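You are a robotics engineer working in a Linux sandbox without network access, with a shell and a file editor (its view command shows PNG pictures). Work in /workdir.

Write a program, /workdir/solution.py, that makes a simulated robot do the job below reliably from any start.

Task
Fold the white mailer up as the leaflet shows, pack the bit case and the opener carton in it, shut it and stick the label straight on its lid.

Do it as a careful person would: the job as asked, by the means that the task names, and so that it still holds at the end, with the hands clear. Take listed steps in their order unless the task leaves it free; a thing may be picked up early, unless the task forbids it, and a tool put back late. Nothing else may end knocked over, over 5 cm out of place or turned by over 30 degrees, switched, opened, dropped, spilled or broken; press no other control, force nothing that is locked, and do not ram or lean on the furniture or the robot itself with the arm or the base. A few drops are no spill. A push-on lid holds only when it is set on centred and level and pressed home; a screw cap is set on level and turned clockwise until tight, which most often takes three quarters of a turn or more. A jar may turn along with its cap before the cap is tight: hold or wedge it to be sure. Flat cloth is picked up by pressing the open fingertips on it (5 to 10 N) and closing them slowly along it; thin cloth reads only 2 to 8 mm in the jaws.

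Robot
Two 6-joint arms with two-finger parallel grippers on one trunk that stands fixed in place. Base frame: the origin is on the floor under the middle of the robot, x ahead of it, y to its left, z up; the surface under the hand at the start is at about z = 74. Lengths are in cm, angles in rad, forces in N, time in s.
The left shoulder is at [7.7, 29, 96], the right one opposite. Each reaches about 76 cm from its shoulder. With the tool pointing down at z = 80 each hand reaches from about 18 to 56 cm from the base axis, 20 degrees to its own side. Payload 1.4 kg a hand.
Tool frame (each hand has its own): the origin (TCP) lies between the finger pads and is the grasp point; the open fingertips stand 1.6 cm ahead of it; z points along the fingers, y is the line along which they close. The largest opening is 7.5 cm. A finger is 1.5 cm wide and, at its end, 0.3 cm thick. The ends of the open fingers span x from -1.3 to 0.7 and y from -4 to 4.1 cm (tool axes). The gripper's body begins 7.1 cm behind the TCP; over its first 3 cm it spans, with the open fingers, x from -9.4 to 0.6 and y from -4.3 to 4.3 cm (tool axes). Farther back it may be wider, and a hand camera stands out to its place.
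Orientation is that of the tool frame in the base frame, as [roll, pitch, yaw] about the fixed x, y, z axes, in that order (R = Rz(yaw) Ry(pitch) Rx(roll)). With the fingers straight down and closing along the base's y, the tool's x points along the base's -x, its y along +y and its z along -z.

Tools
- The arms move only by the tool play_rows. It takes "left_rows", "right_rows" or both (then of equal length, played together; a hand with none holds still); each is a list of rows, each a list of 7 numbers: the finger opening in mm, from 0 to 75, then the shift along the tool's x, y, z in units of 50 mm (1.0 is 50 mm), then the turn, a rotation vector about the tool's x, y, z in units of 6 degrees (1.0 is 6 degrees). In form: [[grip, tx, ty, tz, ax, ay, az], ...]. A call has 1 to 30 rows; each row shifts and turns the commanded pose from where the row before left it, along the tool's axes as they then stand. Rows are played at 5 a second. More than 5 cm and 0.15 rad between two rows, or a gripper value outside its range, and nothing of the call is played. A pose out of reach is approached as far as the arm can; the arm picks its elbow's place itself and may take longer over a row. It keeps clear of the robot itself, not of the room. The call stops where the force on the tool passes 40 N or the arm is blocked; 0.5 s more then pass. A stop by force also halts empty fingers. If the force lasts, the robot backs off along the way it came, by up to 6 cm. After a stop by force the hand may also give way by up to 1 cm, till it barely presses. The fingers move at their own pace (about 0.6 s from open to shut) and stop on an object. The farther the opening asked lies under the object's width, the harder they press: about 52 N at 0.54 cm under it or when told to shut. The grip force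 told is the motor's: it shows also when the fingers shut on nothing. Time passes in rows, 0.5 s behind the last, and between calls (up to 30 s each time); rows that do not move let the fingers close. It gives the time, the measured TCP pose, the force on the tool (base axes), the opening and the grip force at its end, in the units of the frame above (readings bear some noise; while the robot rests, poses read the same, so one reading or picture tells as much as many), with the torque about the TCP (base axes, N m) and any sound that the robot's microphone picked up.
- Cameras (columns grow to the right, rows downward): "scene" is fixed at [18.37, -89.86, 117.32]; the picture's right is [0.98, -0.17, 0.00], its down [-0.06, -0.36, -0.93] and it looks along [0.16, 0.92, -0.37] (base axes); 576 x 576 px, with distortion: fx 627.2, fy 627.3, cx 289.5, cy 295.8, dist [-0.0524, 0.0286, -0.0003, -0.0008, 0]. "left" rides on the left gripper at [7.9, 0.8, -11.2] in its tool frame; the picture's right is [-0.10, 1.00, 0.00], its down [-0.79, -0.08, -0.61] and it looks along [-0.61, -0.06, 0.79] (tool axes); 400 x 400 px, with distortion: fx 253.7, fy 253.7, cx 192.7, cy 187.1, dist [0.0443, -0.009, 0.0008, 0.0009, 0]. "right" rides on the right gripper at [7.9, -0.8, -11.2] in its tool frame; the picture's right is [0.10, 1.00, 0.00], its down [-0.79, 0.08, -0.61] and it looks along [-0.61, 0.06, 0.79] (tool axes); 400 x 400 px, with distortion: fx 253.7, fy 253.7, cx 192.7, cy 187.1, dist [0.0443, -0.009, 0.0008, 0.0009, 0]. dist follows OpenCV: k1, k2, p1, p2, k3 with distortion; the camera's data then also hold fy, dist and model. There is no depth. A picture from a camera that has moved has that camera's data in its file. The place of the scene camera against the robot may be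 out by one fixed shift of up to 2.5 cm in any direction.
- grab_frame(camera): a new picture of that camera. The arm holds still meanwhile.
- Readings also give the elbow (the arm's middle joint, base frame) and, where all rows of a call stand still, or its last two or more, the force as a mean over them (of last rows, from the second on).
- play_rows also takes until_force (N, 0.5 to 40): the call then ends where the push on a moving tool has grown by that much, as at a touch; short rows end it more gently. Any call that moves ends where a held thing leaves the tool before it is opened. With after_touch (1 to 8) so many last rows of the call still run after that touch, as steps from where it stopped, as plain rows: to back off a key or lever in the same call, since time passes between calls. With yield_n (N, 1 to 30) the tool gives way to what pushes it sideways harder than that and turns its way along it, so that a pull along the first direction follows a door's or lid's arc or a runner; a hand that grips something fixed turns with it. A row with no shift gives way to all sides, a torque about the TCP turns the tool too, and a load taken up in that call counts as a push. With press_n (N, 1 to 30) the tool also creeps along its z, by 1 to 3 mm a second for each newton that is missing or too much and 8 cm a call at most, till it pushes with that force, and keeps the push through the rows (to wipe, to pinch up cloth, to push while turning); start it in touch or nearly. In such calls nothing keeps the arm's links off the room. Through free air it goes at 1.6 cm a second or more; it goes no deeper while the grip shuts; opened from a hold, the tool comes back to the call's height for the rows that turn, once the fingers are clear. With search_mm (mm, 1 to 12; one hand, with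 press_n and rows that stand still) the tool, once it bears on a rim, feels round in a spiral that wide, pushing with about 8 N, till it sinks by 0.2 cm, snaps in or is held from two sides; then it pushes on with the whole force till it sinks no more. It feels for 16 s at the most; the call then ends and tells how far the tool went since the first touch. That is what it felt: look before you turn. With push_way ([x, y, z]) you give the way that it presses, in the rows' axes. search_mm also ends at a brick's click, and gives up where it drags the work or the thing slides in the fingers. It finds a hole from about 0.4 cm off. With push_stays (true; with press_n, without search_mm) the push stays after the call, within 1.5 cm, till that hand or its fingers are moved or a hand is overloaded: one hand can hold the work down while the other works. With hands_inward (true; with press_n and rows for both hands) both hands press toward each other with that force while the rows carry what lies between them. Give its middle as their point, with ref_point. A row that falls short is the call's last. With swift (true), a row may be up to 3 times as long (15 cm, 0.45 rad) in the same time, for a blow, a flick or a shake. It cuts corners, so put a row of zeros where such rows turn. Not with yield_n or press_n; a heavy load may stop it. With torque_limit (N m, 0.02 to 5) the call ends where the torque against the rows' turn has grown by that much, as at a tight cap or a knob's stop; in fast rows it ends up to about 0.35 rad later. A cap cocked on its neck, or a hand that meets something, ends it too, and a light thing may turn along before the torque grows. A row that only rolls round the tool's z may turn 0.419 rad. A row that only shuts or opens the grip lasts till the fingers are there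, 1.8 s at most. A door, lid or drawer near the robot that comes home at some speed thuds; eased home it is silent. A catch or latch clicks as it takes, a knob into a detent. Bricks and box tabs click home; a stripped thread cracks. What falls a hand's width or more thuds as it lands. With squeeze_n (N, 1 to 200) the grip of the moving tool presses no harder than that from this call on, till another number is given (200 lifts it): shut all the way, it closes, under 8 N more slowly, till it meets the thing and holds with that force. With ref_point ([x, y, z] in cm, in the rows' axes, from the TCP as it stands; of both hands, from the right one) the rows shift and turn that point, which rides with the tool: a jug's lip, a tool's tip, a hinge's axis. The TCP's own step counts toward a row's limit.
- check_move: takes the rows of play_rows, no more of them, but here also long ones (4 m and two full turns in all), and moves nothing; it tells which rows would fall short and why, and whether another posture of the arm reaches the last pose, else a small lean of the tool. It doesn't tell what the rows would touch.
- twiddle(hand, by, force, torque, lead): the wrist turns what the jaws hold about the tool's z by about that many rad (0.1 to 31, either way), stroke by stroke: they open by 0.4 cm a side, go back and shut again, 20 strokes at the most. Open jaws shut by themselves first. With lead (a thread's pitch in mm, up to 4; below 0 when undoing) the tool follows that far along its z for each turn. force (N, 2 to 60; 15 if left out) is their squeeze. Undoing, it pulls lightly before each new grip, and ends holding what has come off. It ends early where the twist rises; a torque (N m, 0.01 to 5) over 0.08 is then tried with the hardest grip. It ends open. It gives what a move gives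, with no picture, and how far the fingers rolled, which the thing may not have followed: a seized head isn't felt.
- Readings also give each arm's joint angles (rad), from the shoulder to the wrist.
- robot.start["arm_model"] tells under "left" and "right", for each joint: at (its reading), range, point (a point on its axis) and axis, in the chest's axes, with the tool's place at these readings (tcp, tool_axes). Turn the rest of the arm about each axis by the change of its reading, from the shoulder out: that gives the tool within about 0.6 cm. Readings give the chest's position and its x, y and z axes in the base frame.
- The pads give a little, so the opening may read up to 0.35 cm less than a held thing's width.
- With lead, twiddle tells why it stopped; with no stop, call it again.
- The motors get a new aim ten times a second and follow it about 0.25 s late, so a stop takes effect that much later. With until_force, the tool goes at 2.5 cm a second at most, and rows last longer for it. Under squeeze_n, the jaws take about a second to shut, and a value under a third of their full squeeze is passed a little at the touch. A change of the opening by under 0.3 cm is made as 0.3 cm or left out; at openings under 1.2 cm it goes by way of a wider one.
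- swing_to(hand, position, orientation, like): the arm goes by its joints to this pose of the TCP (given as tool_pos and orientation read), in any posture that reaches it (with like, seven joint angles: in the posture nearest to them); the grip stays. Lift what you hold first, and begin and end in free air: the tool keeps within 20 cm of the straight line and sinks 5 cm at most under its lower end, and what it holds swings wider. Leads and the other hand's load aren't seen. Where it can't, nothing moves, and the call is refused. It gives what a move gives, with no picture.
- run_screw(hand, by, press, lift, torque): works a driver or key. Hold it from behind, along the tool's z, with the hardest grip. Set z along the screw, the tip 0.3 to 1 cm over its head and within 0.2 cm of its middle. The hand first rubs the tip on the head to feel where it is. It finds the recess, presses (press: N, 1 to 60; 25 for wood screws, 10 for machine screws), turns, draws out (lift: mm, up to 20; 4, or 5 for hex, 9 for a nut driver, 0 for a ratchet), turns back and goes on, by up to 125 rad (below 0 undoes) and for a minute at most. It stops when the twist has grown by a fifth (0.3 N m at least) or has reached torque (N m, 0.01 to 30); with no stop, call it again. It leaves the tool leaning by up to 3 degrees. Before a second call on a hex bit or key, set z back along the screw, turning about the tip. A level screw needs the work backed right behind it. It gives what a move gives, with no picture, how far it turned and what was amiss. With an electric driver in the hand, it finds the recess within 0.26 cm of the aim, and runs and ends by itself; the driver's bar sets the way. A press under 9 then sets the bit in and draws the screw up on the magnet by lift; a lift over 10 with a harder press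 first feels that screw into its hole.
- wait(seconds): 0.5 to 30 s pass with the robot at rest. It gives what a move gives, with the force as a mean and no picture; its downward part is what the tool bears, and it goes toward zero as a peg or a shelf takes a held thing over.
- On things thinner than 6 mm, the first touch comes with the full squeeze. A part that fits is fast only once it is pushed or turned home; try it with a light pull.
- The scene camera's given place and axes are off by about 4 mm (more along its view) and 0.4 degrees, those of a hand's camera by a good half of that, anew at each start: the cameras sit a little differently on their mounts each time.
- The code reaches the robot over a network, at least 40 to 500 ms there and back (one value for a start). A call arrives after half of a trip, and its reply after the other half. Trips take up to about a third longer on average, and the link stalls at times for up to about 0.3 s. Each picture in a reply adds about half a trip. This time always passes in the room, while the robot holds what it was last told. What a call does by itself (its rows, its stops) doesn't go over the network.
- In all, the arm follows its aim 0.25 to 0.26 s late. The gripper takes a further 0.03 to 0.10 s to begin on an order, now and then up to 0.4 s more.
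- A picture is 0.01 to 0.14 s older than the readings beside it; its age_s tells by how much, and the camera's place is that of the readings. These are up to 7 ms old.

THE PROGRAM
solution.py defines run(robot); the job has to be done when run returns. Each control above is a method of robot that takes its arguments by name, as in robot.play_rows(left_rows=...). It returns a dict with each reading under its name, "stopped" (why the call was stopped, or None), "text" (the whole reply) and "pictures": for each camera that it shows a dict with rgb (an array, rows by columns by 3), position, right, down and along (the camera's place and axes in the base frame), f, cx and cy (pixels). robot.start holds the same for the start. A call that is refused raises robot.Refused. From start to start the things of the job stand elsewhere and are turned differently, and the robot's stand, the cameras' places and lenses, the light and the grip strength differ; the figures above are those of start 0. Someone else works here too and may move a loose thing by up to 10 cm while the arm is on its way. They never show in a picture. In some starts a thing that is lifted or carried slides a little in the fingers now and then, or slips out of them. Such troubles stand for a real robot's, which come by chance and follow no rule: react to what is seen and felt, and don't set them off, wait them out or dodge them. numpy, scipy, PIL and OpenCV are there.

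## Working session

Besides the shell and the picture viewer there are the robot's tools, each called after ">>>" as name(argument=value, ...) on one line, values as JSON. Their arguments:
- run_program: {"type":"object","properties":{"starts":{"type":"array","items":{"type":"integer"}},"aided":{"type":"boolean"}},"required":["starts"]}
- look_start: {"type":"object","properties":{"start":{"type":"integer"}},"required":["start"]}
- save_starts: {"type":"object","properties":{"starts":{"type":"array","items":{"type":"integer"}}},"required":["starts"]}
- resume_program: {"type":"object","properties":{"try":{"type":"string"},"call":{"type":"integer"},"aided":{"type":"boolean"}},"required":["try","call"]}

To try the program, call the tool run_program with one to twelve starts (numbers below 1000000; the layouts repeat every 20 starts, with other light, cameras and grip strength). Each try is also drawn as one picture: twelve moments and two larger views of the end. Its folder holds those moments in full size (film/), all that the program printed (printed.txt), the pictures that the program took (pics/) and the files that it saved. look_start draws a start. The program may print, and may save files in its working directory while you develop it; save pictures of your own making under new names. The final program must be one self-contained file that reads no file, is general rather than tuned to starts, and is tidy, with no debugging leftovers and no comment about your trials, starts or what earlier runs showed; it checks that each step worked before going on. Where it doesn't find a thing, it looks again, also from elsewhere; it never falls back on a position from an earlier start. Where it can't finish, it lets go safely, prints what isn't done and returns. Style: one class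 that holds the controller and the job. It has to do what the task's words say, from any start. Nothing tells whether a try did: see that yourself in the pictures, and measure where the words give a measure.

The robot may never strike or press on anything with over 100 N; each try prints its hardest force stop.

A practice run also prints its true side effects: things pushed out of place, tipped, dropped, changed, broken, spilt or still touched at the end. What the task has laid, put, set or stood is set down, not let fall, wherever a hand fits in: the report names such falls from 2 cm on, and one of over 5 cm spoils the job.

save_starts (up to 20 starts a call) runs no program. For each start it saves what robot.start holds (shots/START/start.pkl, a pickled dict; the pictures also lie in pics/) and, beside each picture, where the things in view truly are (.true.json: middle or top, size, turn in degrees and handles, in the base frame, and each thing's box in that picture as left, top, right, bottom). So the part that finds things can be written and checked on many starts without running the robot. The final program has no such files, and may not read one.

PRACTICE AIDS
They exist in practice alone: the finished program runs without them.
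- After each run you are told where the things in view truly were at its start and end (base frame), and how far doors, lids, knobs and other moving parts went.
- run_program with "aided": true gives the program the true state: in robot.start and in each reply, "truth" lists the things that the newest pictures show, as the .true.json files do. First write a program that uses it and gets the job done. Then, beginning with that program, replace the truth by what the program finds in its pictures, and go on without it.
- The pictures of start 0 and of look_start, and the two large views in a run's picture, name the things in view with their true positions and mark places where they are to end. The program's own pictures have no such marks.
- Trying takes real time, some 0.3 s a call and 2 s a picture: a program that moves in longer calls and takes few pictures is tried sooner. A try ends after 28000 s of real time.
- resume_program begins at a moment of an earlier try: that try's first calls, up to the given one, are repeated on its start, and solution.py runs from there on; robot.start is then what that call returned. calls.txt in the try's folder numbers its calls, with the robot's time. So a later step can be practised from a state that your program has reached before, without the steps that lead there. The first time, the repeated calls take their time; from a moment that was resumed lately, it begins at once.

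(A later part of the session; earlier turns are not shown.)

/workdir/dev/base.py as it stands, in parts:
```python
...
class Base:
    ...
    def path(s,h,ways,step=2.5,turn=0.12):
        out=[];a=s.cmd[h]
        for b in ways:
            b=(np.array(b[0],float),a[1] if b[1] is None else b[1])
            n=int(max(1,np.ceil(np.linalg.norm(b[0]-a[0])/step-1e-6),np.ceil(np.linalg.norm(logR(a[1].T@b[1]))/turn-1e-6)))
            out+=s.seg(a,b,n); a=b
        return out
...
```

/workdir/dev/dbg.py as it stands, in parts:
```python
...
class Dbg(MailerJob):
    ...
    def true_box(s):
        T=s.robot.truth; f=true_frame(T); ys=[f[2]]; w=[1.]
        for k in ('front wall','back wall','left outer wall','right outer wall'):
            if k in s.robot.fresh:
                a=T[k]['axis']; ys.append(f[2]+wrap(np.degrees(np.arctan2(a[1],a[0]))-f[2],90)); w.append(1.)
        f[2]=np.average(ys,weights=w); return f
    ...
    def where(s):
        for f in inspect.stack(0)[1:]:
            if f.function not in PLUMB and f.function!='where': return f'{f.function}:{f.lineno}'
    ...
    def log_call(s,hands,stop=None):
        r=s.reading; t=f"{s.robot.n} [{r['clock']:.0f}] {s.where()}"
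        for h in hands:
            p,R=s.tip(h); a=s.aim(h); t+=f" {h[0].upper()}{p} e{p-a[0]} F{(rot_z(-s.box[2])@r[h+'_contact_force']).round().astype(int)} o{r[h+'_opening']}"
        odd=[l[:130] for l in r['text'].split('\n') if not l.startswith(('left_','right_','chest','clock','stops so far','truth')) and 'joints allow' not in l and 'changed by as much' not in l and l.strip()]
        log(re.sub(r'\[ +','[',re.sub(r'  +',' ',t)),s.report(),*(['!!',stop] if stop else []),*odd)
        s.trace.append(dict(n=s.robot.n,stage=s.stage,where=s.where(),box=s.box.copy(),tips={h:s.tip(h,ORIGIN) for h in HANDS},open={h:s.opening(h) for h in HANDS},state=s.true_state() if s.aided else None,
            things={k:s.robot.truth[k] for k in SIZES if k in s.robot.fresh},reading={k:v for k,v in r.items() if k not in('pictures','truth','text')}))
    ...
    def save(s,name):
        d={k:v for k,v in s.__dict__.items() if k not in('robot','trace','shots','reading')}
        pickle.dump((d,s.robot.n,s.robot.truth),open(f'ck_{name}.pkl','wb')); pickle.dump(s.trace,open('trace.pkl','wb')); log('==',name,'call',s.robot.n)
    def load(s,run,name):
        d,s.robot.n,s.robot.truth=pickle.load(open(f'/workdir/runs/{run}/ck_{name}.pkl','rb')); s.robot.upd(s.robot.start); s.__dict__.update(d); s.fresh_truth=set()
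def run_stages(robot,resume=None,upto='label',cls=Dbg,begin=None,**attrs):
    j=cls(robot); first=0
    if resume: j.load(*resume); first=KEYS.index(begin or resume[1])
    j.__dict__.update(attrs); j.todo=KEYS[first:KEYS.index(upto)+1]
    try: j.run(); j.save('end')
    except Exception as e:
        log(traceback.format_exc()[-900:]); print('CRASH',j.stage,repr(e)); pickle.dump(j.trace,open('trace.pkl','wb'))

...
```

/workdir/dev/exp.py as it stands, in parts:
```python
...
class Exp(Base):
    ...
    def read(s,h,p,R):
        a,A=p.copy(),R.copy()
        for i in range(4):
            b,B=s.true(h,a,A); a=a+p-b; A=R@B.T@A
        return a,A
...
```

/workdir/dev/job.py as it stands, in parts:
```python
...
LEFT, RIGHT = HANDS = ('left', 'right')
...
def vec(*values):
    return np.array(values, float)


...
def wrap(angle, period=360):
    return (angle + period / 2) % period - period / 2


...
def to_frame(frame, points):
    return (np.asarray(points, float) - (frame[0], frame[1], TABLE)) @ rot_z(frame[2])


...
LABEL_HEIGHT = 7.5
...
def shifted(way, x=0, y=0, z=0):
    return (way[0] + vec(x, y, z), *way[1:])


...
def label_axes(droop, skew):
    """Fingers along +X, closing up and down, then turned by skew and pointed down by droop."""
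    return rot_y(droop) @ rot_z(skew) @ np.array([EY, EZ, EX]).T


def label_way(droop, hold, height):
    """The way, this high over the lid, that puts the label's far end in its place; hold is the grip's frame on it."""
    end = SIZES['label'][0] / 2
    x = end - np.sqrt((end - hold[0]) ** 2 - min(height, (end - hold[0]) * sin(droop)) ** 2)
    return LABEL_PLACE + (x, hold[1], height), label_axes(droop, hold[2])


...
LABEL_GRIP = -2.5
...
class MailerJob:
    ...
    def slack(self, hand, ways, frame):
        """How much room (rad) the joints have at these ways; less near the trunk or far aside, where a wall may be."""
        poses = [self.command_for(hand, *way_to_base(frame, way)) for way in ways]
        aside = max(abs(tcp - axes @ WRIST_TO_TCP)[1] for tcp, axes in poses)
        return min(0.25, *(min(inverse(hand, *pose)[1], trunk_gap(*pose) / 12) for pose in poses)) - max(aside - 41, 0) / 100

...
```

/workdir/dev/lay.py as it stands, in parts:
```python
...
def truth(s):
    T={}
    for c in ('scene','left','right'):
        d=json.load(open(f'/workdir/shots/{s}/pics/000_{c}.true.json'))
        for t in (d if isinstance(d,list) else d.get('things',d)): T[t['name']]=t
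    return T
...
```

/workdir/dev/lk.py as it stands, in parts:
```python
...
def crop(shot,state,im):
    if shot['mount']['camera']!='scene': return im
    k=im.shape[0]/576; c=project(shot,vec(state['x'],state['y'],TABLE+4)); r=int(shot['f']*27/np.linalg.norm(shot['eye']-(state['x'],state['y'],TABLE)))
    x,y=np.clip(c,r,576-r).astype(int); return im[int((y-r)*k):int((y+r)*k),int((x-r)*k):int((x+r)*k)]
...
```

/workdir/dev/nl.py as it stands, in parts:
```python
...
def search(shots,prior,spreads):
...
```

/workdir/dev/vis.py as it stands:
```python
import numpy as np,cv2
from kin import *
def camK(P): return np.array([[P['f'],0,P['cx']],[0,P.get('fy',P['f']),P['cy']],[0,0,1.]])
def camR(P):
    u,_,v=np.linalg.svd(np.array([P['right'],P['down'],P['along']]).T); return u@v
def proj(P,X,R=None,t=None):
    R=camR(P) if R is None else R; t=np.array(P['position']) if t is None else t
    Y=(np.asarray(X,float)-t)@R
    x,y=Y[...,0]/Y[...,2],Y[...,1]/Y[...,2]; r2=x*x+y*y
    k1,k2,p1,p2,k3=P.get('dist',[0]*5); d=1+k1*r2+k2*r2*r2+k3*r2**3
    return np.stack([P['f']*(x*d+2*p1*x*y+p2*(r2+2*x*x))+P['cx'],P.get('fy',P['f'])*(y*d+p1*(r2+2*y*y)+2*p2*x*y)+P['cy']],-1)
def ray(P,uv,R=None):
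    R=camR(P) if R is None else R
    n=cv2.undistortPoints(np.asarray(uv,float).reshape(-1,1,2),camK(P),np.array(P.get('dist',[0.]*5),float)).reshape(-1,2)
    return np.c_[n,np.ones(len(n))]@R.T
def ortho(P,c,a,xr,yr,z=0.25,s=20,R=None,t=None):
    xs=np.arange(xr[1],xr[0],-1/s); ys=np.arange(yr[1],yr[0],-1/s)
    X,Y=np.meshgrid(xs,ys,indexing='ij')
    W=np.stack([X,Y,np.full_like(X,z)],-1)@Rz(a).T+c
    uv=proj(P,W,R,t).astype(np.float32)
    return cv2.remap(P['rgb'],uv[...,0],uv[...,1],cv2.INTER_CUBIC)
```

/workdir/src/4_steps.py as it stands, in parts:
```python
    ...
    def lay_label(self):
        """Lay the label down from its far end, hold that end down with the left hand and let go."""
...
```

```bash
cd /workdir && cat dev/hm.py | head -70; cat > tmp/lg1.py <<'E'
import sys,pickle,glob,re; sys.path.insert(0,'/workdir/dev')
from job import *
np.set_printoptions(suppress=True,precision=1,linewidth=200)
rows=[]
for d in sorted(glob.glob('/workdir/runs/12[0-9]_start*')+glob.glob('/workdir/runs/11[5-9]_start*')):
    try: ck=pickle.load(open(d+'/ck_label.pkl','rb'))[0]
    except Exception: continue
    log=open(d+'/log.txt').read()
    m=re.search(r'found label (\[.*?\])',log); L=[l for l in log.split('\n') if 'lay_label' in l and 'LOOK' not in l]
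    lab=re.search(r'LABEL (.*)',log)
    if not ck['label_hold'] or len(L)<5: continue
    g=lambda l:re.search(r'e\[.*?\] F\[.*?\]|F\[.*?\]',l).group(0)
    rows.append((ck['label_hold'][1][2],ck['label_hold'][0],d[-11:],m and m.group(1),ck['box'],g(L[1]),'| L',g(L[3]),'oor',sum('out of reach' in l for l in L),lab and lab.group(1)))
for r in sorted(rows,key=lambda r:r[:2]): print(*r)
E
python3 tmp/lg1.py
```

```text
import numpy as np,cv2
from vis import *
from scipy.spatial import ConvexHull
def boxp(x,y,z): return np.array([[a,b,c] for a in x for b in y for c in z],float)
def cyl(c,r,ax,l0,l1,n=12):
    a=np.eye(3)[ax];u=np.eye(3)[(ax+1)%3];v=np.eye(3)[(ax+2)%3]
    return np.array([np.array(c)+a*l+r*(u*np.cos(t)+v*np.sin(t)) for l in (l0,l1) for t in np.arange(n)*2*np.pi/n])
def hand(h,p,R,g=7.5):
    """convex parts in the base frame; p is the TCP"""
    s=SG[h]; parts=[]
    for k in (1,-1):
        y=g/2
        parts.append([(x,k*(y+t),z) for x,z,T in [(0.6,1.6,.3),(-0.6,1.6,.3),(0.6,-0.7,.5),(-2.4,-0.7,.5)] for t in (0,T)])
        parts.append([(x,k*(y+t),z) for x,z,T in [(0.6,-0.7,.5),(-2.4,-0.7,.5),(0.6,-5.5,2),(-4.6,-3.3,.6),(-4.6,-5.5,2)] for t in (0,T)])
        parts.append([(x,k*(y+t),z) for x,z,T in [(-4.6,-3.3,.6),(-9.4,-5.5,.6),(0.6,-5.5,2),(0.6,-7.1,2),(-9.4,-7.1,2)] for t in (0,T)])
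    parts.append(boxp((-9.0,0.4),(-4.3,4.3),(-7.1,-9.3)))
    parts.append(cyl((-4.4,0,0),2.9,2,-9.3,-18.6))
    parts.append(boxp((-1.5,7.0),(s*0.8-.4,s*0.8+.4),(-11.0,-12.2)))
    parts.append(boxp((6.9,9.5),(s*0.8-1.1,s*0.8+1.1),(-10.4,-13.0)))
    out=[np.array(a,float)@R.T+p for a in parts]
    q,_=aik(h,p,R); _,_,P,A=afk(h,q,True)
    R4=np.c_[A[4]*s,A[3],np.cross(A[4]*s,A[3])]; W=P[4]
    out.append(cyl((0,0,0),2.9,0,3.3,8.3)@R4.T+W)
    out.append(boxp((-3.5,5),(-2.5,2.5),(1,6))@R4.T+W)
    out.append(cyl((0,0,7.4),3.2,1,-3.5,3.5)@R4.T+W)
    d=P[3]-P[2]; d/=np.linalg.norm(d); F=np.c_[d,A[3],np.cross(d,A[3])]
    out.append(boxp((0,25),(-3,3),(-2.5,3.5))@F.T+P[2])
    return out
def wire(im,P,parts,col,k=1):
    for a in parts:
        uv=proj(P,a)*k+(k-1)/2
        cv2.polylines(im,[cv2.convexHull(uv.astype(np.int32))],True,col,1)
if __name__=='__main__':
    import pickle
    from base import pose
    ims=[]
    for s in (0,2,13):
        st=pickle.load(open(f'/workdir/shots/{s}/start.pkl','rb')); P=st['pictures']['scene']; k=3
        im=cv2.resize((255*(P['rgb'][:,:,::-1]/255.)**0.6).astype(np.uint8),None,fx=k,fy=k,interpolation=cv2.INTER_CUBIC)
        p,R=pose(st,'right'); wire(im,P,hand('right',p,R),(0,255,0),k)
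        c=(proj(P,p+[0,0,12])*k).astype(int); im=cv2.copyMakeBorder(im,500,500,500,500,0)
        ims.append(im[c[1]+50:c[1]+950,c[0]+180:c[0]+820])
    cv2.imwrite('/workdir/tmp/a.png',np.hstack(ims))
10.0 25 124_start39 [ 49.6 -42.3  23.5] [39.1  9.   9.1] e[0.1 0. 0. ] F[2 0 3] | L e[0. 0.2 -0.1] F[-1 0 8] oor 0 [ 0.  -1.7  6.4] -0.8 3
10.0 25 128_start82 [ 44.8 -42.8  22.8] [37.9 10.3 16.1] e[0.1 -0. 0.1] F[0 0 3] | L e[0.1 -0.3 0. ] F[1 0 7] oor 0 [-0.2 -2.   6.4] -0.8 3
10.0 30 /120_start9 [ 41.5 -47.1  35.2] [39.  10.4 12.1] e[0.6 -0. 0.8] F[-2 -3 7] | L e[1.1 -0.5 0.4] F[0 1 8] oor 4 [ 0.2 -1.8  6.4] -1.6 3
10.0 35 123_start29 [ 41.2 -47.9  34.4] [41.1 11.  15.6] e[0.2 0.1 0.1] F[0 -1 3] | L e[0.2 -0.1 0. ] F[-2 2 7] oor 0 [ 0.3 -1.8  6.4] -0.2 3
15.0 25 123_start22 [ 44.7 -42.8  21.8] [39.3  9.2  6.2] e[-0. -0.1 -0.1] F[0 0 2] | L e[0.5 0.2 -0.1] F[-2 0 7] oor 0 [-0.2 -2.   6.4] -0.8 3
20.0 25 123_start23 [ 50.1 -32.3  22.8] [41.3  9.4 13.9] e[-0.1 -0. -0. ] F[-1 0 4] | L e[0.1 0.1 -0. ] F[0 -1 6] oor 0 [-0.1 -1.5  6.4] 0.1 3
20.0 35 126_start60 [ 36.5 -43.1 -24.2] [39.  10.2 12. ] e[0. -0. 0.1] F[0 -1 4] | L e[0.2 -0.3 -0. ] F[-3 0 9] oor 0 [-0.1 -2.   6.4] -0.1 3
20.0 35 126_start73 [ 41.1 -51.5  19.4] [39.9  7.2  7.4] e[0.2 0.1 0.2] F[1 -1 2] | L e[0.4 -0.2 -0. ] F[0 -1 7] oor 7 [ 0.6 -1.5  6.4] -0.9 3
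20.0 35 128_start53 [ 41.3 -51.2  19.7] [38.1 10.2 10.8] e[0.2 -0. 0.2] F[1 0 2] | L e[0.3 -0.1 -0. ] F[-2 1 8] oor 8 [ 0.6 -1.6  6.4] -0.3 3
20.0 40 124_start33 [ 41.1 -51.4  20.9] [40.   9.8 10.6] e[0.2 0.1 0.3] F[1 -1 3] | L e[0.1 0.1 -0. ] F[-1 0 7] oor 5 [ 0.1 -1.5  6.4] -1.0 2
20.0 40 128_start33 [ 41.1 -51.4  19.3] [38.6  9.7 11.5] e[0.1 -0.2 0.3] F[0 -1 1] | L e[0.3 -0.2 -0.1] F[-1 -1 9] oor 8 [ 0.5 -1.7  6.4] 0.0 3
25.0 25 124_start35 [ 47.6 -40.2  29.1] [38.5  7.9  5.5] e[0.1 0. -0.1] F[-1 -3 2] | L e[0.1 0.2 -0.1] F[1 -1 5] oor 0 [ 0.3 -1.6  6.4] -0.1 3
25.0 25 126_start44 [ 46.4 -30.2  28.6] [40.2 10.1  9.6] e[0.1 0. -0.1] F[1 -1 2] | L e[0.2 0.1 -0.1] F[0 -1 6] oor 0 [ 0.3 -1.9  6.4] -1.1 3
25.0 25 128_start84 [ 46.5 -30.2  28.1] [39.  10.9 11.3] e[0.1 -0.1 -0. ] F[-1 -1 4] | L e[0.1 0. -0.1] F[1 1 6] oor 0 [-0.1 -2.1  6.4] -1.0 3
25.0 35 124_start40 [ 36.1 -43.  -24. ] [38.5 10.5  9.8] e[0. -0. 0.1] F[0 0 3] | L e[0.3 -0. -0. ] F[0 0 8] oor 2 [-0.2 -1.4  6.4] -1.8 3
25.0 35 128_start87 [ 45.6 -46.6 -14. ] [38.6 10.2 12.9] e[-0.1 0.1 -0.1] F[-1 -2 3] | L e[0.2 -0.2 -0.1] F[-4 2 9] oor 0 [-0.3 -1.4  6.4] -0.7 3
25.0 40 128_start80 [ 36.3 -43.1 -23.2] [38.9 11.3 15.6] e[0. 0.2 0.2] F[1 -1 3] | L e[0.1 0. 0. ] F[0 1 8] oor 0 [-0.1 -1.6  6.4] -1.6 3
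25.0 45 120_start10 [ 36. -42.  14.] [38.8 10.5 12. ] e[0.5 0.2 0.8] F[-1 -2 4] | L e[0.5 -0.2 0.2] F[-2 1 6] oor 0 [-0.  -2.   6.4] -1.1 3
25.0 45 123_start28 [ 36.6 -44.2  -7.4] [41.  10.4 14.6] e[-0.1 -0. 0.1] F[1 0 2] | L e[0.4 -0.2 0.1] F[2 -1 6] oor 0 [-0.6 -1.9  6.4] 0.9 3
25.0 45 124_start30 [ 36.  -42.   14.7] [38.8  9.9 14.6] e[0.2 -0.1 0.2] F[1 0 2] | L e[0.4 -0.1 -0. ] F[-2 1 7] oor 0 [-0.4 -2.2  6.4] -0.6 3
35.0 25 123_start24 [ 46.3 -30.3  27.9] [39.   9.6  6. ] e[-0. -0.1 0.3] F[1 0 4] | L e[0.1 0. -0.1] F[-1 0 6] oor 0 [-0.2 -2.   6.4] -1.3 3
35.0 25 124_start47 [ 46.3 -46.5 -15.3] [39.1  9.1  7.9] e[-0. 0.1 0.3] F[0 -1 4] | L e[-0.1 0. -0.1] F[0 1 4] oor 0 [-0.3 -2.3  6.4] -0.0 3
35.0 30 126_start43 [ 49.9 -32.6  19.7] [39.2  8.2  8.3] e[0.1 -0. 0.2] F[0 -1 3] | L e[0.1 0.1 -0.1] F[-1 2 9] oor 0 [-0.4 -2.   6.4] -0.0 3
35.0 40 123_start21 [ 38.8 -40.   18.4] [41.1 10.1  7.4] e[0. 0.1 0.2] F[-1 0 2] | L e[0.1 -0. -0. ] F[-4 1 6] oor 0 [-0.4 -1.8  6.4] -1.0 3
35.0 40 126_start41 [ 39.4 -39.7  15.3] [39.3 10.  12.5] e[0. 0. 0.] F[1 -1 2] | L e[0.2 0. -0. ] F[-1 0 6] oor 0 [-0.1 -1.9  6.4] -0.8 3
35.0 40 128_start81 [ 39.2 -39.6  18.4] [38.4 10.2  9.9] e[-0. -0.1 0.1] F[2 -1 2] | L e[0.4 -0.1 0. ] F[4 1 8] oor 0 [ 0.2 -1.9  6.4] -1.8 3
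40.0 30 124_start46 [ 52.9 -28.1   5. ] [38.3  9.   8.5] e[0.2 0.2 0.7] F[-2 -1 6] | L e[-0. -0. -0.1] F[-3 1 6] oor 0 [-0.4 -1.8  6.4] -1.7 3
40.0 30 126_start63 [ 49.9 -32.2  21.8] [38.3 10.5  9.1] e[0.3 0.1 0.7] F[-1 -2 5] | L e[0.2 -0.2 -0. ] F[-4 1 7] oor 0 [-0.4 -1.6  6.4] 0.3 3
40.0 35 128_start97 [ 44.4 -35.  -32.3] [39.1 10.2 10.9] e[0.1 0.1 0.4] F[-2 -3 5] | L e[0.1 -0.1 -0.1] F[0 -1 7] oor 0 [-0.4 -1.7  6.4] -1.0 3
45.0 25 124_start34 [ 42.1 -28.8  -8.7] [40.2 11.2 10.2] e[0.4 0.2 1.1] F[-1 -1 6] | L e[0.4 -0.1 0. ] F[0 0 7] oor 0 [-0.6 -1.3  6.4] -1.3 3
45.0 30 124_start51 [ 50.5 -30.1  14.9] [38.6 10.9  8.6] e[0.3 0.1 1. ] F[-3 -2 6] | L e[0.2 -0. -0. ] F[0 0 7] oor 0 [-0.6 -1.2  6.4] -1.1 3
45.0 30 128_start66 [ 52.9 -28.1   1.6] [38.8 10.5 11.2] e[0.2 0.1 0.9] F[-3 -3 7] | L e[0.1 -0. -0.1] F[0 0 8] oor 0 [-0.1 -1.7  6.4] 0.0 3
45.0 30 128_start86 [ 52.8 -28.1   2.5] [40.1  8.9  7.1] e[0.2 0.3 0.9] F[-2 -2 6] | L e[0.2 -0. -0.1] F[-1 -1 5] oor 0 [-0.1 -1.4  6.4] 0.1 3
50.0 30 124_start32 [ 49.  -24.7 -18.4] [39.4 10.2 15.2] e[0.1 0.1 0.5] F[-3 -2 5] | L e[-0. 0.4 -0.2] F[-3 2 5] oor 0 [ 0.1 -4.5  6.4] 0.4 3
50.0 30 126_start32 [ 49.  -24.7 -18.4] [37.9 11.3 15.1] e[0.2 0.3 1.2] F[-2 -2 8] | L e[0. -0.3 -0.1] F[-1 0 6] oor 0 [-0.5 -1.9  6.4] -0.0 3
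50.0 30 126_start72 [ 48.8 -24.6 -18.4] [38.1 11.3 11.4] e[0.3 0.3 1.3] F[-2 -1 7] | L e[0.1 0. -0.1] F[0 0 6] oor 0 [-0.5 -1.4  6.4] -0.4 3
55.0 30 126_start34 [ 42.1 -28.8  -9.5] [38.3 10.7 12.4] e[0.4 0.1 1.5] F[-3 -2 9] | L e[0.3 -0.1 0. ] F[2 -1 6] oor 0 [-0.5 -1.7  6.4] -0.1 3
55.0 35 124_start37 [ 44.4 -34.8 -32.5] [38.6  9.7  8.4] e[0.4 0.3 1.5] F[-3 -4 9] | L e[-0.1 -0.2 -0. ] F[1 1 8] oor 0 [-0.3 -2.3  6.4] -0.7 3
55.0 40 123_start25 [ 39.2 -29.7 -13.4] [39.  10.4 13.1] e[0.4 0.3 1.6] F[-3 -3 10] | L e[0.4 -0.1 -0. ] F[0 -1 7] oor 0 [-0.8 -1.9  6.4] 1.1 3
55.0 40 128_start77 [ 44.3 -34.9 -33.7] [39.4  8.4  9.7] e[0.3 0.3 1.7] F[-2 -3 10] | L e[0.1 0.2 -0.1] F[-3 1 6] oor 0 [-0.8 -1.7  6.4] 1.2 3
55.0 40 128_start85 [ 39.  -29.9 -13.2] [39.2 10.5  9.6] e[0.4 0.4 1.7] F[-3 -3 10] | L e[0.4 -0. 0. ] F[-2 1 4] oor 0 [  5.3 -26.7  12.2] -10.8 90
```

```bash
cd /workdir && cat >> dev/dbg.py <<'E'

class WatchLabel(Dbg):
    def play(s,path,**o):
        stop=MailerJob.play(s,path,**o); on=s.where().split(':')[0] in ('lay_label',)
        if on: r=s.reading; s.robot.grab_frame(camera='left'); s.robot.grab_frame(camera='scene'); s.reading=r
        s.log_call(list(path[0]),stop)
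        if on and s.aided:
            t=s.robot.truth['label']; b=s.true_box(); log('    label',to_frame(b,t['centre']),round(wrap(t['yaw']+90-b[2],180),1),t['tilt'],t['size'])
        return stop
E
cat > solution.py <<'E'
import sys; sys.path.insert(0,'/workdir/dev')
from dbg import *
class X(WatchLabel):
    def stick_label(s): s.lay_label()
def run(robot): run_stages(robot,resume=('128_start85','label'),cls=X)
E
```

```text
(no output)
```

>>> resume_program(try="128_start85", call=432, aided=true)

```text
start 85: the program ran to its end; ended at 785 s after 30 calls; force stops 0; side effects: swap label is still touched; picture: runs/129_start85/film.png
truly, at the start (base frame, cm): white mailer middle [28.5, -4.8, 74.1], turned -89.0 degrees; bit case middle [30.5, 33.0, 74.9], turned 9.0 degrees; white mailer inside top [28.9, -4.8, 74.3], turned -89.0 degrees; opener carton middle [42.2, 26.3, 74.9], turned 65.0 degrees; label middle [39.0, -30.0, 81.5], turned -103.0 degrees; white mailer left inner wall middle [28.2, 14.6, 74.1], turned to 0.0 degrees (shut 90.0, open 0.0); white mailer left wall top middle [28.3, 11.2, 74.1], turned to 0.0 degrees (shut 90.0, open 0.0); white mailer left back ear middle [36.8, 6.7, 74.1], turned to 0.0 degrees (shut 90.0, open 0.0); white mailer left outer wall middle [28.3, 7.7, 74.1], turned to -0.0 degrees (shut 90.0, open 0.0); white mailer front wall middle [20.0, -4.9, 74.1], turned to 0.0 degrees (shut 90.0, open 0.0); white mailer left lid wing middle [45.3, 6.0, 74.1], turned to 0.0 degrees (shut 90.0, open 0.0); white mailer back wall middle [37.1, -4.6, 74.1], turned to -0.0 degrees (shut 90.0, open 0.0); white mailer right outer wall middle [28.7, -17.3, 74.1], turned to -0.0 degrees (shut 90.0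, open 0.0); white mailer right front ear middle [20.3, -16.3, 74.1], turned to -0.0 degrees (shut 90.0, open 0.0); white mailer left front ear middle [19.9, 6.5, 74.1], turned to -0.0 degrees (shut 90.0, open 0.0); white mailer right back ear middle [37.1, -16.0, 74.1], turned to 0.0 degrees (shut 90.0, open 0.0)
truly, at the end (base frame, cm): white mailer middle [39.4, 10.8, 74.1], turned -80.0 degrees; label middle [39.0, 8.9, 80.4], turned -77.0 degrees; white mailer lid middle [39.4, 10.8, 80.2], turned to 91.6 degrees (shut 90.0, open 0.0); white mailer back wall middle [44.6, 11.7, 77.3], turned to 90.9 degrees (shut 90.0, open 0.0); white mailer right lid wing middle [40.9, 2.8, 77.9], turned to 92.6 degrees (shut 90.0, open 0.0); white mailer right wall top middle [41.0, 1.9, 80.5], turned to 79.6 degrees (shut 90.0, open 0.0); white mailer front wall middle [34.0, 9.8, 77.3], turned to 89.5 degrees (shut 90.0, open 0.0); white mailer tuck flap middle [34.3, 9.8, 77.2], turned to 88.0 degrees (shut 90.0, open 0.0); white mailer right inner wall middle [40.9, 2.3, 77.5], turned to 99.6 degrees (shut 90.0, open 0.0); white mailer left lid wing middle [38.1, 18.5, 77.9], turned to 99.3 degrees (shut 90.0, open 0.0); white mailer left wall top middle [37.8, 19.6, 80.5], turned to 78.8 degrees (shut 90.0, open 0.0); white mailer right outer wall middle [41.0, 1.6, 77.3], turned to 89.6 degrees (shut 90.0, open 0.0); white mailer left inner wall middle [37.8, 19.3, 77.5], turned to 100.4 degrees (shut 90.0, open 0.0); white mailer left outer wall middle [37.7, 20.0, 77.3], turned to 89.7 degrees (shut 90.0, open 0.0); white mailer leaflet middle [70.2, -1.5, 87.3], turned -74.0 degrees; label feeder middle [43.3, -30.9, 77.7], turned -103.0 degrees
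truly, parts that move: white mailer left inner wall turns from 90 (shut) to 0 (open) degrees: 0 at the start, 0 to 119.6 on the way, 100.4 at the end; white mailer left wall top turns from 90 (shut) to 0 (open) degrees: 0 at the start, 0 to 80.5 on the way, 78.8 at the end; white mailer left back ear turns from 90 (shut) to 0 (open) degrees: 0 at the start, -76.5 to 149.9 on the way, 89.5 at the end; white mailer left outer wall turns from 90 (shut) to 0 (open) degrees: -0 at the start, -0 to 90.4 on the way, 89.7 at the end; white mailer front wall turns from 90 (shut) to 0 (open) degrees: 0 at the start, 0 to 158.5 on the way, 89.5 at the end; white mailer left lid wing turns from 90 (shut) to 0 (open) degrees: 0 at the start, 0 to 168.9 on the way, 99.3 at the end; white mailer back wall turns from 90 (shut) to 0 (open) degrees: -0 at the start, -0 to 162.3 on the way, 90.9 at the end; white mailer right outer wall turns from 90 (shut) to 0 (open) degrees: -0 at the start, -0 to 90.4 on the way, 89.6 at the end
```

```bash
cd /workdir && cut -c1-200 runs/129_start85/log.txt; cd runs/129_start85; python3 - <<'E'
from PIL import Image
import glob,os
fs=sorted(glob.glob('pics/*.png'))[-14:]
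print(fs)
W=Image.new('RGB',(1960,560))
for i,f in enumerate(fs):
    im=Image.open(f).convert('RGB')
    im=im.crop((240,270,400,430)) if 'scene' in f else im.crop((80,40,320,280))
    W.paste(im.resize((280,280),Image.LANCZOS),((i//2)*280,(i%2)*280))
W.save('/workdir/tmp/v.png')
E
```

```text
== label call 432
433 [753] measure_hold:1817 R[-5.3 -18.4 11.2] e[0. -0.1 0.2] F[-1 -1 0] o0.03 
434 [756] measure_hold:1821 L[-4.3 -14.9 20.4] e[-0.1 0.1 -0.5] F[-3 5 -2] o7.47 
436 [759] measure_hold:1821 L[-5.8 -15. 20.4] e[-0. 0.1 -0.2] F[5 -4 2] o7.47 
438 [762] measure_hold:1827 L[-1.1 21.2 15.1] e[-0.1 0.3 0.1] F[3 0 1] o7.47 
HOLD [-2.5  0.  55. ] [-2.5  0.3 54. ] pictures 2 true skew 51.9 [39.5, -8.5, 84.7] 21 [37.1 -8.5 11.2]
441 LOOK lay_label:1834 [39.3 10.5 9.7] w0.06 232/257 ERR [0.2 0.1 -0.3] Lwing-9
444 [766] lay_label:1835 R[-0.8 -1.6 14.6] e[0.2 -0.1 0.2] F[0 -1 1] o0.03 
    label [ 0.9 -1.8 13.2] -0.8 43 [5.8, 8.0, 0.0]
447 [772] lay_label:1837 R[-2. -1.2 8.8] e[0.5 0.3 1.7] F[-3 -2 9] o0.03 | box[0.1 0.2 0.9]
    label [ 0.2 -1.7  8.4] -0.3 26 [5.8, 8.0, 0.0]
450 [775] lay_label:1838 L[2.4 -2. 9. ] e[-0.4 -0.3 0.1] F[-4 1 0] o0.0 
    label [ 0.2 -1.7  8.4] -0.3 26 [5.8, 8.0, 0.0]
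453 [778] lay_label:1839 L[3.2 -1.9 6.8] e[0.4 -0.2 -0. ] F[2 1 6] o0.0 
    label [ 0.  -1.6  8.4] -0.3 47 [5.8, 8.0, 0.0]
456 [780] lay_label:1841 R[-1.6 -1.2 9.4] e[0.8 0.3 1.7] F[1 -1 4] o1.18 
    label [-0.  -1.7  8.4] 0.7 48 [5.8, 8.0, 0.0]
459 [782] lay_label:1843 R[-4.5 -1.4 9.2] e[0.9 0.1 0.9] F[3 -1 0] o1.18 
    label [-0.7 -1.8  6.4] 2.7 3 [5.8, 8.0, 0.0]
462 [784] lay_label:1844 R[-5.4 -1.5 11.1] e[-0. -0. -0.6] F[2 1 -3] o1.24 
    label [-0.7 -1.8  6.4] 2.7 3 [5.8, 8.0, 0.0]
== end call 462
['pics/495_left.png', 'pics/496_scene.png', 'pics/498_left.png', 'pics/499_scene.png', 'pics/501_left.png', 'pics/502_scene.png', 'pics/504_left.png', 'pics/505_scene.png', 'pics/507_left.png', 'pics/508_scene.png', 'pics/510_left.png', 'pics/511_scene.png', 'pics/513_left.png', 'pics/514_scene.png']
```

View /workdir/tmp/v.png

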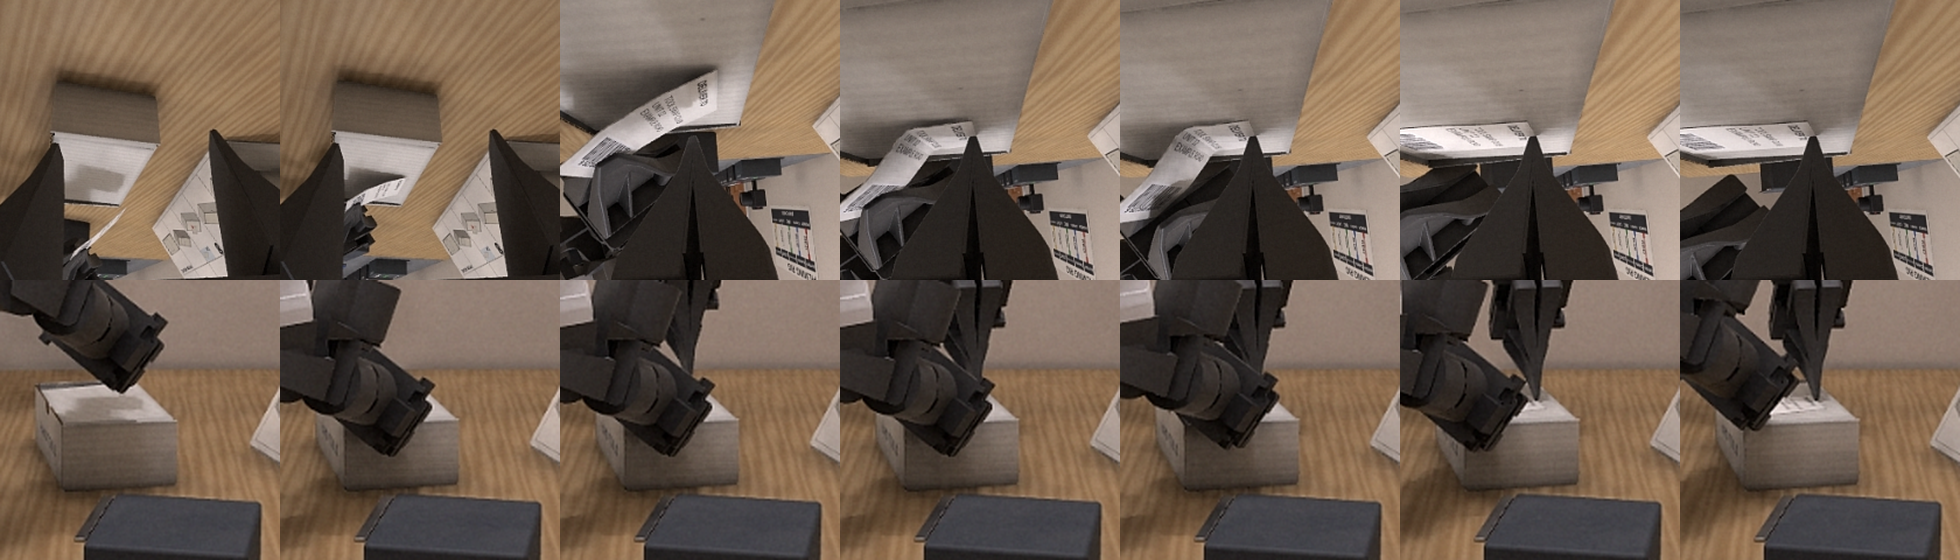

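```bash
cd /workdir && cat > tmp/lg2.py <<'E'
import sys,pickle,glob,re; sys.path.insert(0,'/workdir/dev')
from job import *
from lay import truth
np.set_printoptions(suppress=True,precision=1,linewidth=200)
class Rb: pass
Rb.start=pickle.load(open('/workdir/shots/0/start.pkl','rb')); j=MailerJob(Rb); j.box=vec(39,10,10)
FL=np.diag([-1.,-1,1])
def peel(label,d,s,flip):
    grip=vec(LABEL_GRIP,0,LABEL_HEIGHT),label_axes(d,s)@(FL if flip else np.eye(3))
    return j.slack(RIGHT,[shifted(grip,x=x,z=z) for x,z in ((-4,4),(-4,.8),(0,0),(1,8))],label)
def lay(d,s,flip):
    h=vec(LABEL_GRIP,0,s); W=[label_way(d,h,7),label_way(d,h,.7),shifted(label_way(d,h,1.8),x=-3)]
    return j.slack(RIGHT,[(w[0],w[1]@(FL if flip else np.eye(3))) for w in W],j.box)
SK=range(-10,71,10)
for flip in (0,1):
    print('flip',flip,'skews',*SK)
    for d in range(15,61,5): print('lay d',d,' '.join(f'{lay(d,s,flip):5.2f}' for s in SK))
    for n in range(20):
        l=truth(n)['label']; lab=vec(*l['centre'][:2],l['yaw']+90); o=[]
        for s in SK:
            v=[(d,peel(lab,d,s,flip)) for d in range(20,61,5)]; ok=[d for d,x in v if x>0.08]
            o.append(f'{ok[0]}-{ok[-1]}' if ok else f'{max(x for d,x in v):5.2f}')
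        print(f'{n:2d} {str(lab):20s}',' '.join(f'{x:>6s}' for x in o))
E
python3 tmp/lg2.py
```

```text
flip 0 skews -10 0 10 20 30 40 50 60 70
lay d 15 -0.19 -0.17 -0.11 -0.15 -0.12 -0.17 -0.16 -0.13 -0.09
lay d 20 -0.29 -0.05 -0.05 -0.02  0.03 -0.04 -0.06 -0.05 -0.03
lay d 25 -0.35 -0.12  0.03  0.11  0.12  0.10  0.05  0.04  0.03
lay d 30 -0.39 -0.17 -0.02  0.08  0.14  0.18  0.16  0.12  0.09
lay d 35 -0.42 -0.21 -0.07  0.03  0.10  0.14  0.17  0.16  0.13
lay d 40 -0.43 -0.24 -0.10 -0.00  0.06  0.11  0.13  0.12  0.08
lay d 45 -0.43 -0.26 -0.13 -0.04  0.03  0.07  0.09  0.08  0.03
lay d 50 -0.42 -0.27 -0.15 -0.06  0.00  0.04  0.06  0.04 -0.01
lay d 55 -0.41 -0.27 -0.16 -0.08 -0.02  0.02  0.03  0.01 -0.06
lay d 60 -0.40 -0.27 -0.17 -0.10 -0.04 -0.01 -0.00 -0.03 -0.11
 0 [ 36.3 -43.3 -25. ]   55-60  50-60  50-60  40-60  50-60   0.06  -0.13  -0.23  -0.20
 1 [ 39.2 -40.   16. ]   35-60  40-60  45-60  45-60  45-60  -0.02  -0.33  -0.64  -0.97
 2 [ 44.4 -43.2  22. ]   25-60  30-60  45-60   0.07  -0.01  -0.45  -0.95  -2.12  -3.38
 3 [ 49.9 -32.7  21. ]   20-60  20-60  20-60  20-60  20-60  20-50  -0.28  -1.12  -2.55
 4 [ 46.3 -30.7  29. ]   20-60  20-60  20-60  20-60  20-60  35-35  -0.36  -0.84  -1.77
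 5 [ 39. -30. -13.]      50-60  55-60  55-60  50-60  45-60  40-60  50-60  40-60  35-60
 6 [ 52.9 -28.    4. ]   25-60  25-60  20-60  20-60  20-60  20-60  20-60  25-60  -0.32
 7 [ 46.  -46.6 -15. ]   30-60  25-60  30-60  30-60  35-60   0.07   0.05   0.01  -0.72
 8 [ 36.6 -44.3  -7. ]   45-60  40-60  45-60  45-60  50-60   0.07  -0.02  -0.30  -0.60
 9 [ 41.4 -47.6  35. ]    0.08   0.05   0.03  -0.26  -0.77  -1.62  -2.78  -3.88  -5.01
10 [ 36.3 -41.9  15. ]   55-60  50-60  45-60  45-60   0.08  -0.10  -0.37  -0.63  -0.90
11 [ 50.2 -30.5  16. ]   25-60  20-60  20-60  20-60  20-60  20-60  20-45  -0.49  -1.50
12 [ 48.9 -24.9 -19. ]    0.01  25-30  30-60  30-60  30-60  30-60  30-60  25-60  25-60
13 [ 41.2 -51.6  20. ]    0.07   0.04   0.02  -0.04  -0.49  -1.22  -2.52  -3.79  -5.08
14 [ 41.6 -29.  -10. ]   45-60  50-60  50-60  45-60  35-60  35-60  20-60  20-60  35-60
15 [ 47.6 -40.4  31. ]   20-60  20-60  40-60  55-55  -0.20  -0.80  -2.18  -3.54  -4.93
16 [ 40.2 -45.8  12. ]   35-60  35-60  40-60   0.06   0.04  -0.22  -0.60  -1.05  -1.76
17 [ 44.2 -35.1 -33. ]   -0.08   0.04  45-60  45-60  45-60  40-60  45-60  30-60  25-60
18 [ 37.3 -42.8  16. ]   50-60  50-60  50-60  50-60   0.07  -0.16  -0.45  -0.74  -1.12
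19 [ 50.  -42.5  25. ]   20-60  20-60  45-60   0.07  -0.11  -1.12  -2.79  -4.39  -5.98
flip 1 skews -10 0 10 20 30 40 50 60 70
lay d 15 -0.18 -0.16 -0.15 -0.17 -0.15 -0.14 -0.19 -0.26 -0.29
lay d 20 -0.06 -0.04 -0.03 -0.03 -0.06 -0.00 -0.06 -0.15 -0.20
lay d 25  0.05  0.06  0.07  0.09  0.06  0.12  0.08 -0.03 -0.12
lay d 30  0.15  0.12  0.13  0.18  0.18  0.18  0.19  0.08 -0.02
lay d 35  0.21  0.22  0.24  0.25  0.25  0.24  0.25  0.20  0.07
lay d 40  0.25  0.25  0.25  0.25  0.25  0.25  0.25  0.25  0.16
lay d 45  0.25  0.25  0.25  0.25  0.25  0.25  0.25  0.25  0.25
lay d 50  0.25  0.25  0.25  0.25  0.25  0.25  0.25  0.25  0.25
lay d 55  0.25  0.25  0.25  0.25  0.25  0.25  0.25  0.25  0.25
lay d 60  0.25  0.25  0.25  0.25  0.25  0.25  0.25  0.25  0.25
 0 [ 36.3 -43.3 -25. ]   45-60  50-60  55-60  55-60  50-60  -0.13  -0.46  -0.83  -0.43
 1 [ 39.2 -40.   16. ]   -0.09  -0.28  -0.49  -0.70  -0.92  -0.55  -0.36  -0.56  -0.78
 2 [ 44.4 -43.2  22. ]   -0.12  -0.46  -0.67  -0.86  -0.84  -0.53  -0.63  -0.94  -1.33
 3 [ 49.9 -32.7  21. ]   25-60  25-30   0.04  -0.27  -0.49  -0.72  -0.65  -0.57  -0.97
 4 [ 46.3 -30.7  29. ]    0.08   0.02  -0.28  -0.47  -0.69  -0.77  -0.41  -0.58  -0.88
 5 [ 39. -30. -13.]      35-60  45-60  50-60  55-60  55-60  55-60  45-60  -0.24  -0.75
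 6 [ 52.9 -28.    4. ]   25-60  25-60  25-60  25-60  20-60  20-60  -0.05  -0.45  -0.63
 7 [ 46.  -46.6 -15. ]   30-60  30-60  25-60  25-60   0.03  -0.25  -0.56  -0.89  -0.54
 8 [ 36.6 -44.3  -7. ]   55-60  50-60  -0.04  -0.28  -0.53  -0.80  -0.62  -0.38  -0.54
 9 [ 41.4 -47.6  35. ]   -0.95  -1.10  -0.81  -0.55  -0.56  -0.76  -1.15  -1.46  -2.59
10 [ 36.3 -41.9  15. ]   -0.25  -0.44  -0.65  -0.86  -0.67  -0.43  -0.42  -0.57  -0.79
11 [ 50.2 -30.5  16. ]   30-60  25-60  25-60   0.08  -0.23  -0.46  -0.74  -0.48  -0.69
12 [ 48.9 -24.9 -19. ]   20-60  20-60  20-60  25-60  30-60  35-60  35-60  35-60  35-60
13 [ 41.2 -51.6  20. ]   -0.56  -0.83  -1.00  -0.90  -0.60  -0.68  -0.98  -1.35  -2.29
14 [ 41.6 -29.  -10. ]   25-60  40-60  45-60  50-60  50-60  50-60  40-60  -0.17  -0.67
15 [ 47.6 -40.4  31. ]   -0.20  -0.57  -0.74  -0.92  -0.74  -0.53  -0.78  -1.18  -1.97
16 [ 40.2 -45.8  12. ]   -0.13  -0.39  -0.60  -0.80  -0.92  -0.57  -0.52  -0.74  -1.03
17 [ 44.2 -35.1 -33. ]   20-60  20-60  25-60  35-60  45-60  45-60  45-60  40-60  45-60
18 [ 37.3 -42.8  16. ]   -0.29  -0.48  -0.69  -0.89  -0.68  -0.44  -0.44  -0.64  -0.86
19 [ 50.  -42.5  25. ]   -0.04  -0.30  -0.61  -0.79  -0.98  -0.62  -0.82  -1.26  -2.59
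```

```bash
cd /workdir && cat > tmp/lg3.py <<'E'
exec(open('/workdir/tmp/lg2.py').read().split('SK=')[0])
for box in ((39,10,10),(38,11.3,16),(41,11,15),(38.5,8,5),(41,9,6),(37.5,9,9)):
    j.box=vec(*box); print(box)
    for d in (22,25,27,30): print('  d',d,' '.join(f'{lay(d,s,0):5.2f}' for s in range(5,41,5)))
E
python3 tmp/lg3.py; grep -n -A42 "^def spot" src/2_vision.py
```

```text
(39, 10, 10)
  d 22 -0.02  0.00  0.05  0.04  0.02  0.09  0.05  0.01
  d 25 -0.03  0.03  0.08  0.11  0.07  0.12  0.14  0.10
  d 27 -0.06  0.01  0.06  0.11  0.12  0.14  0.16  0.15
  d 30 -0.09 -0.02  0.03  0.08  0.11  0.14  0.17  0.18
(38, 11.3, 16)
  d 22  0.01  0.00  0.02  0.02  0.04  0.06  0.07  0.05
  d 25  0.05  0.05  0.04  0.05  0.06  0.09  0.12  0.14
  d 27  0.04  0.06  0.06  0.07  0.08  0.10  0.14  0.17
  d 30  0.01  0.06  0.09  0.10  0.11  0.14  0.17  0.21
(41, 11, 15)
  d 22  0.12  0.09  0.11  0.22  0.20  0.17  0.14  0.13
  d 25  0.10  0.15  0.15  0.21  0.24  0.25  0.23  0.21
  d 27  0.08  0.13  0.16  0.20  0.22  0.24  0.25  0.25
  d 30  0.05  0.10  0.14  0.17  0.20  0.22  0.24  0.25
(38.5, 8, 5)
  d 22 -0.10 -0.04 -0.02 -0.02  0.00 -0.04 -0.02 -0.07
  d 25 -0.15 -0.06  0.01  0.02  0.05  0.03  0.06  0.01
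  d 27 -0.17 -0.09 -0.02  0.04  0.07  0.07  0.08  0.07
  d 30 -0.20 -0.12 -0.05  0.01  0.05  0.09  0.11  0.13
(41, 9, 6)
  d 22 -0.02  0.05  0.07  0.04  0.08  0.12  0.07  0.03
  d 25 -0.06  0.01  0.06  0.11  0.12  0.17  0.16  0.11
  d 27 -0.09 -0.02  0.04  0.08  0.12  0.15  0.17  0.16
  d 30 -0.12 -0.05  0.01  0.05  0.09  0.12  0.15  0.17
(37.5, 9, 9)
  d 22 -0.04 -0.04 -0.04 -0.05 -0.05 -0.04 -0.02 -0.06
  d 25 -0.08 -0.01 -0.01 -0.02 -0.02 -0.01  0.01  0.02
  d 27 -0.11 -0.03  0.01  0.00  0.01  0.01  0.03  0.05
  d 30 -0.14 -0.06 -0.00  0.05  0.07  0.07  0.06  0.08
123:def spot(shot, name, level=0):
124-    """The frame in which the shot shows the thing, by how much its size is off, and its length; None if unseen."""
125-    size = SIZES[name]
126-    if name == 'label':
127-        paper = (shot['hue'] > 0.2) & (shot['light'] > 0)
128-        feeder = (shot['hue'] > 0.35) & (np.abs(shot['light'] + 0.75) < 0.6)
129-        found = [patch for patch in patches(shot, paper, level, 31 if level else 9, 1) if not level
130-                 or top_view(shot, feeder, *(patch[0][:2, None] + np.arange(-7, 8)), level).mean() > 0.15]
131-    else:
132-        mask = (shot['green'] > 0.3 if name == 'bit case' else shot['green'] < ORANGE) & (shot['light'] > -1.8)
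133-        found = [past_glare(shot, *block(shot, *patch, level, size[2]), size[0], level + size[2])
134-                 for patch in patches(shot, mask, level + size[2] / 2, 3, 45)]
135-    return min(((frame, np.abs(seen - size[:2]).max(), seen[0]) for frame, seen in found),
136-               key=lambda choice: choice[1], default=None)
137-
138-
139-def carton_offset(shots, box):
140-    """How far left of its place the opener carton lies in the box; 0 unless the shots show both its ends."""
141-    size, ys = SIZES['opener carton'], np.arange(-8.5, 8.5, 0.1)
142-    top = np.broadcast_arrays(np.arange(-4, 4, 0.1)[:, None], ys, LEVELS['opener carton'] + size[2])
143-    points = to_base(box, np.stack(top, -1))
144-    seen = ys[np.any([(sample(shot['green'], project(shot, points)) < ORANGE).sum(0) > 8 for shot in shots], 0)]
145-    return (seen[0] + seen[-1]) / 2 - PACKING_PLACE[1] if len(seen) and seen[-1] - seen[0] > size[0] - 1.2 else 0
146-
147-
148-# ---------------------------------------------------------------- fitting the mailer's edges to pictures
149-# A state gives the box frame ('x', 'y', 'yaw') and the angle of each panel that is folded.
150-
151-def borders(outline):
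152-    """Start, direction, length and outward normal of each side of a clockwise outline."""
153-    sides = np.roll(outline, -1, 0) - outline
154-    lengths = np.linalg.norm(sides, axis=1)
155-    directions = sides / lengths[:, None]
156-    return outline, directions, lengths, directions[:, ::-1] * (-1, 1)
157-
158-
159-def inside(outline, points):
160-    starts, _, _, normals = borders(outline)
161-    return (points @ normals.T <= (starts * normals).sum(1)).all(1)
162-
163-
164-def rim_samples():
165-    """Points along the panels' borders in the flat blank: place, outward normal, panel, cut edge or crease."""
```

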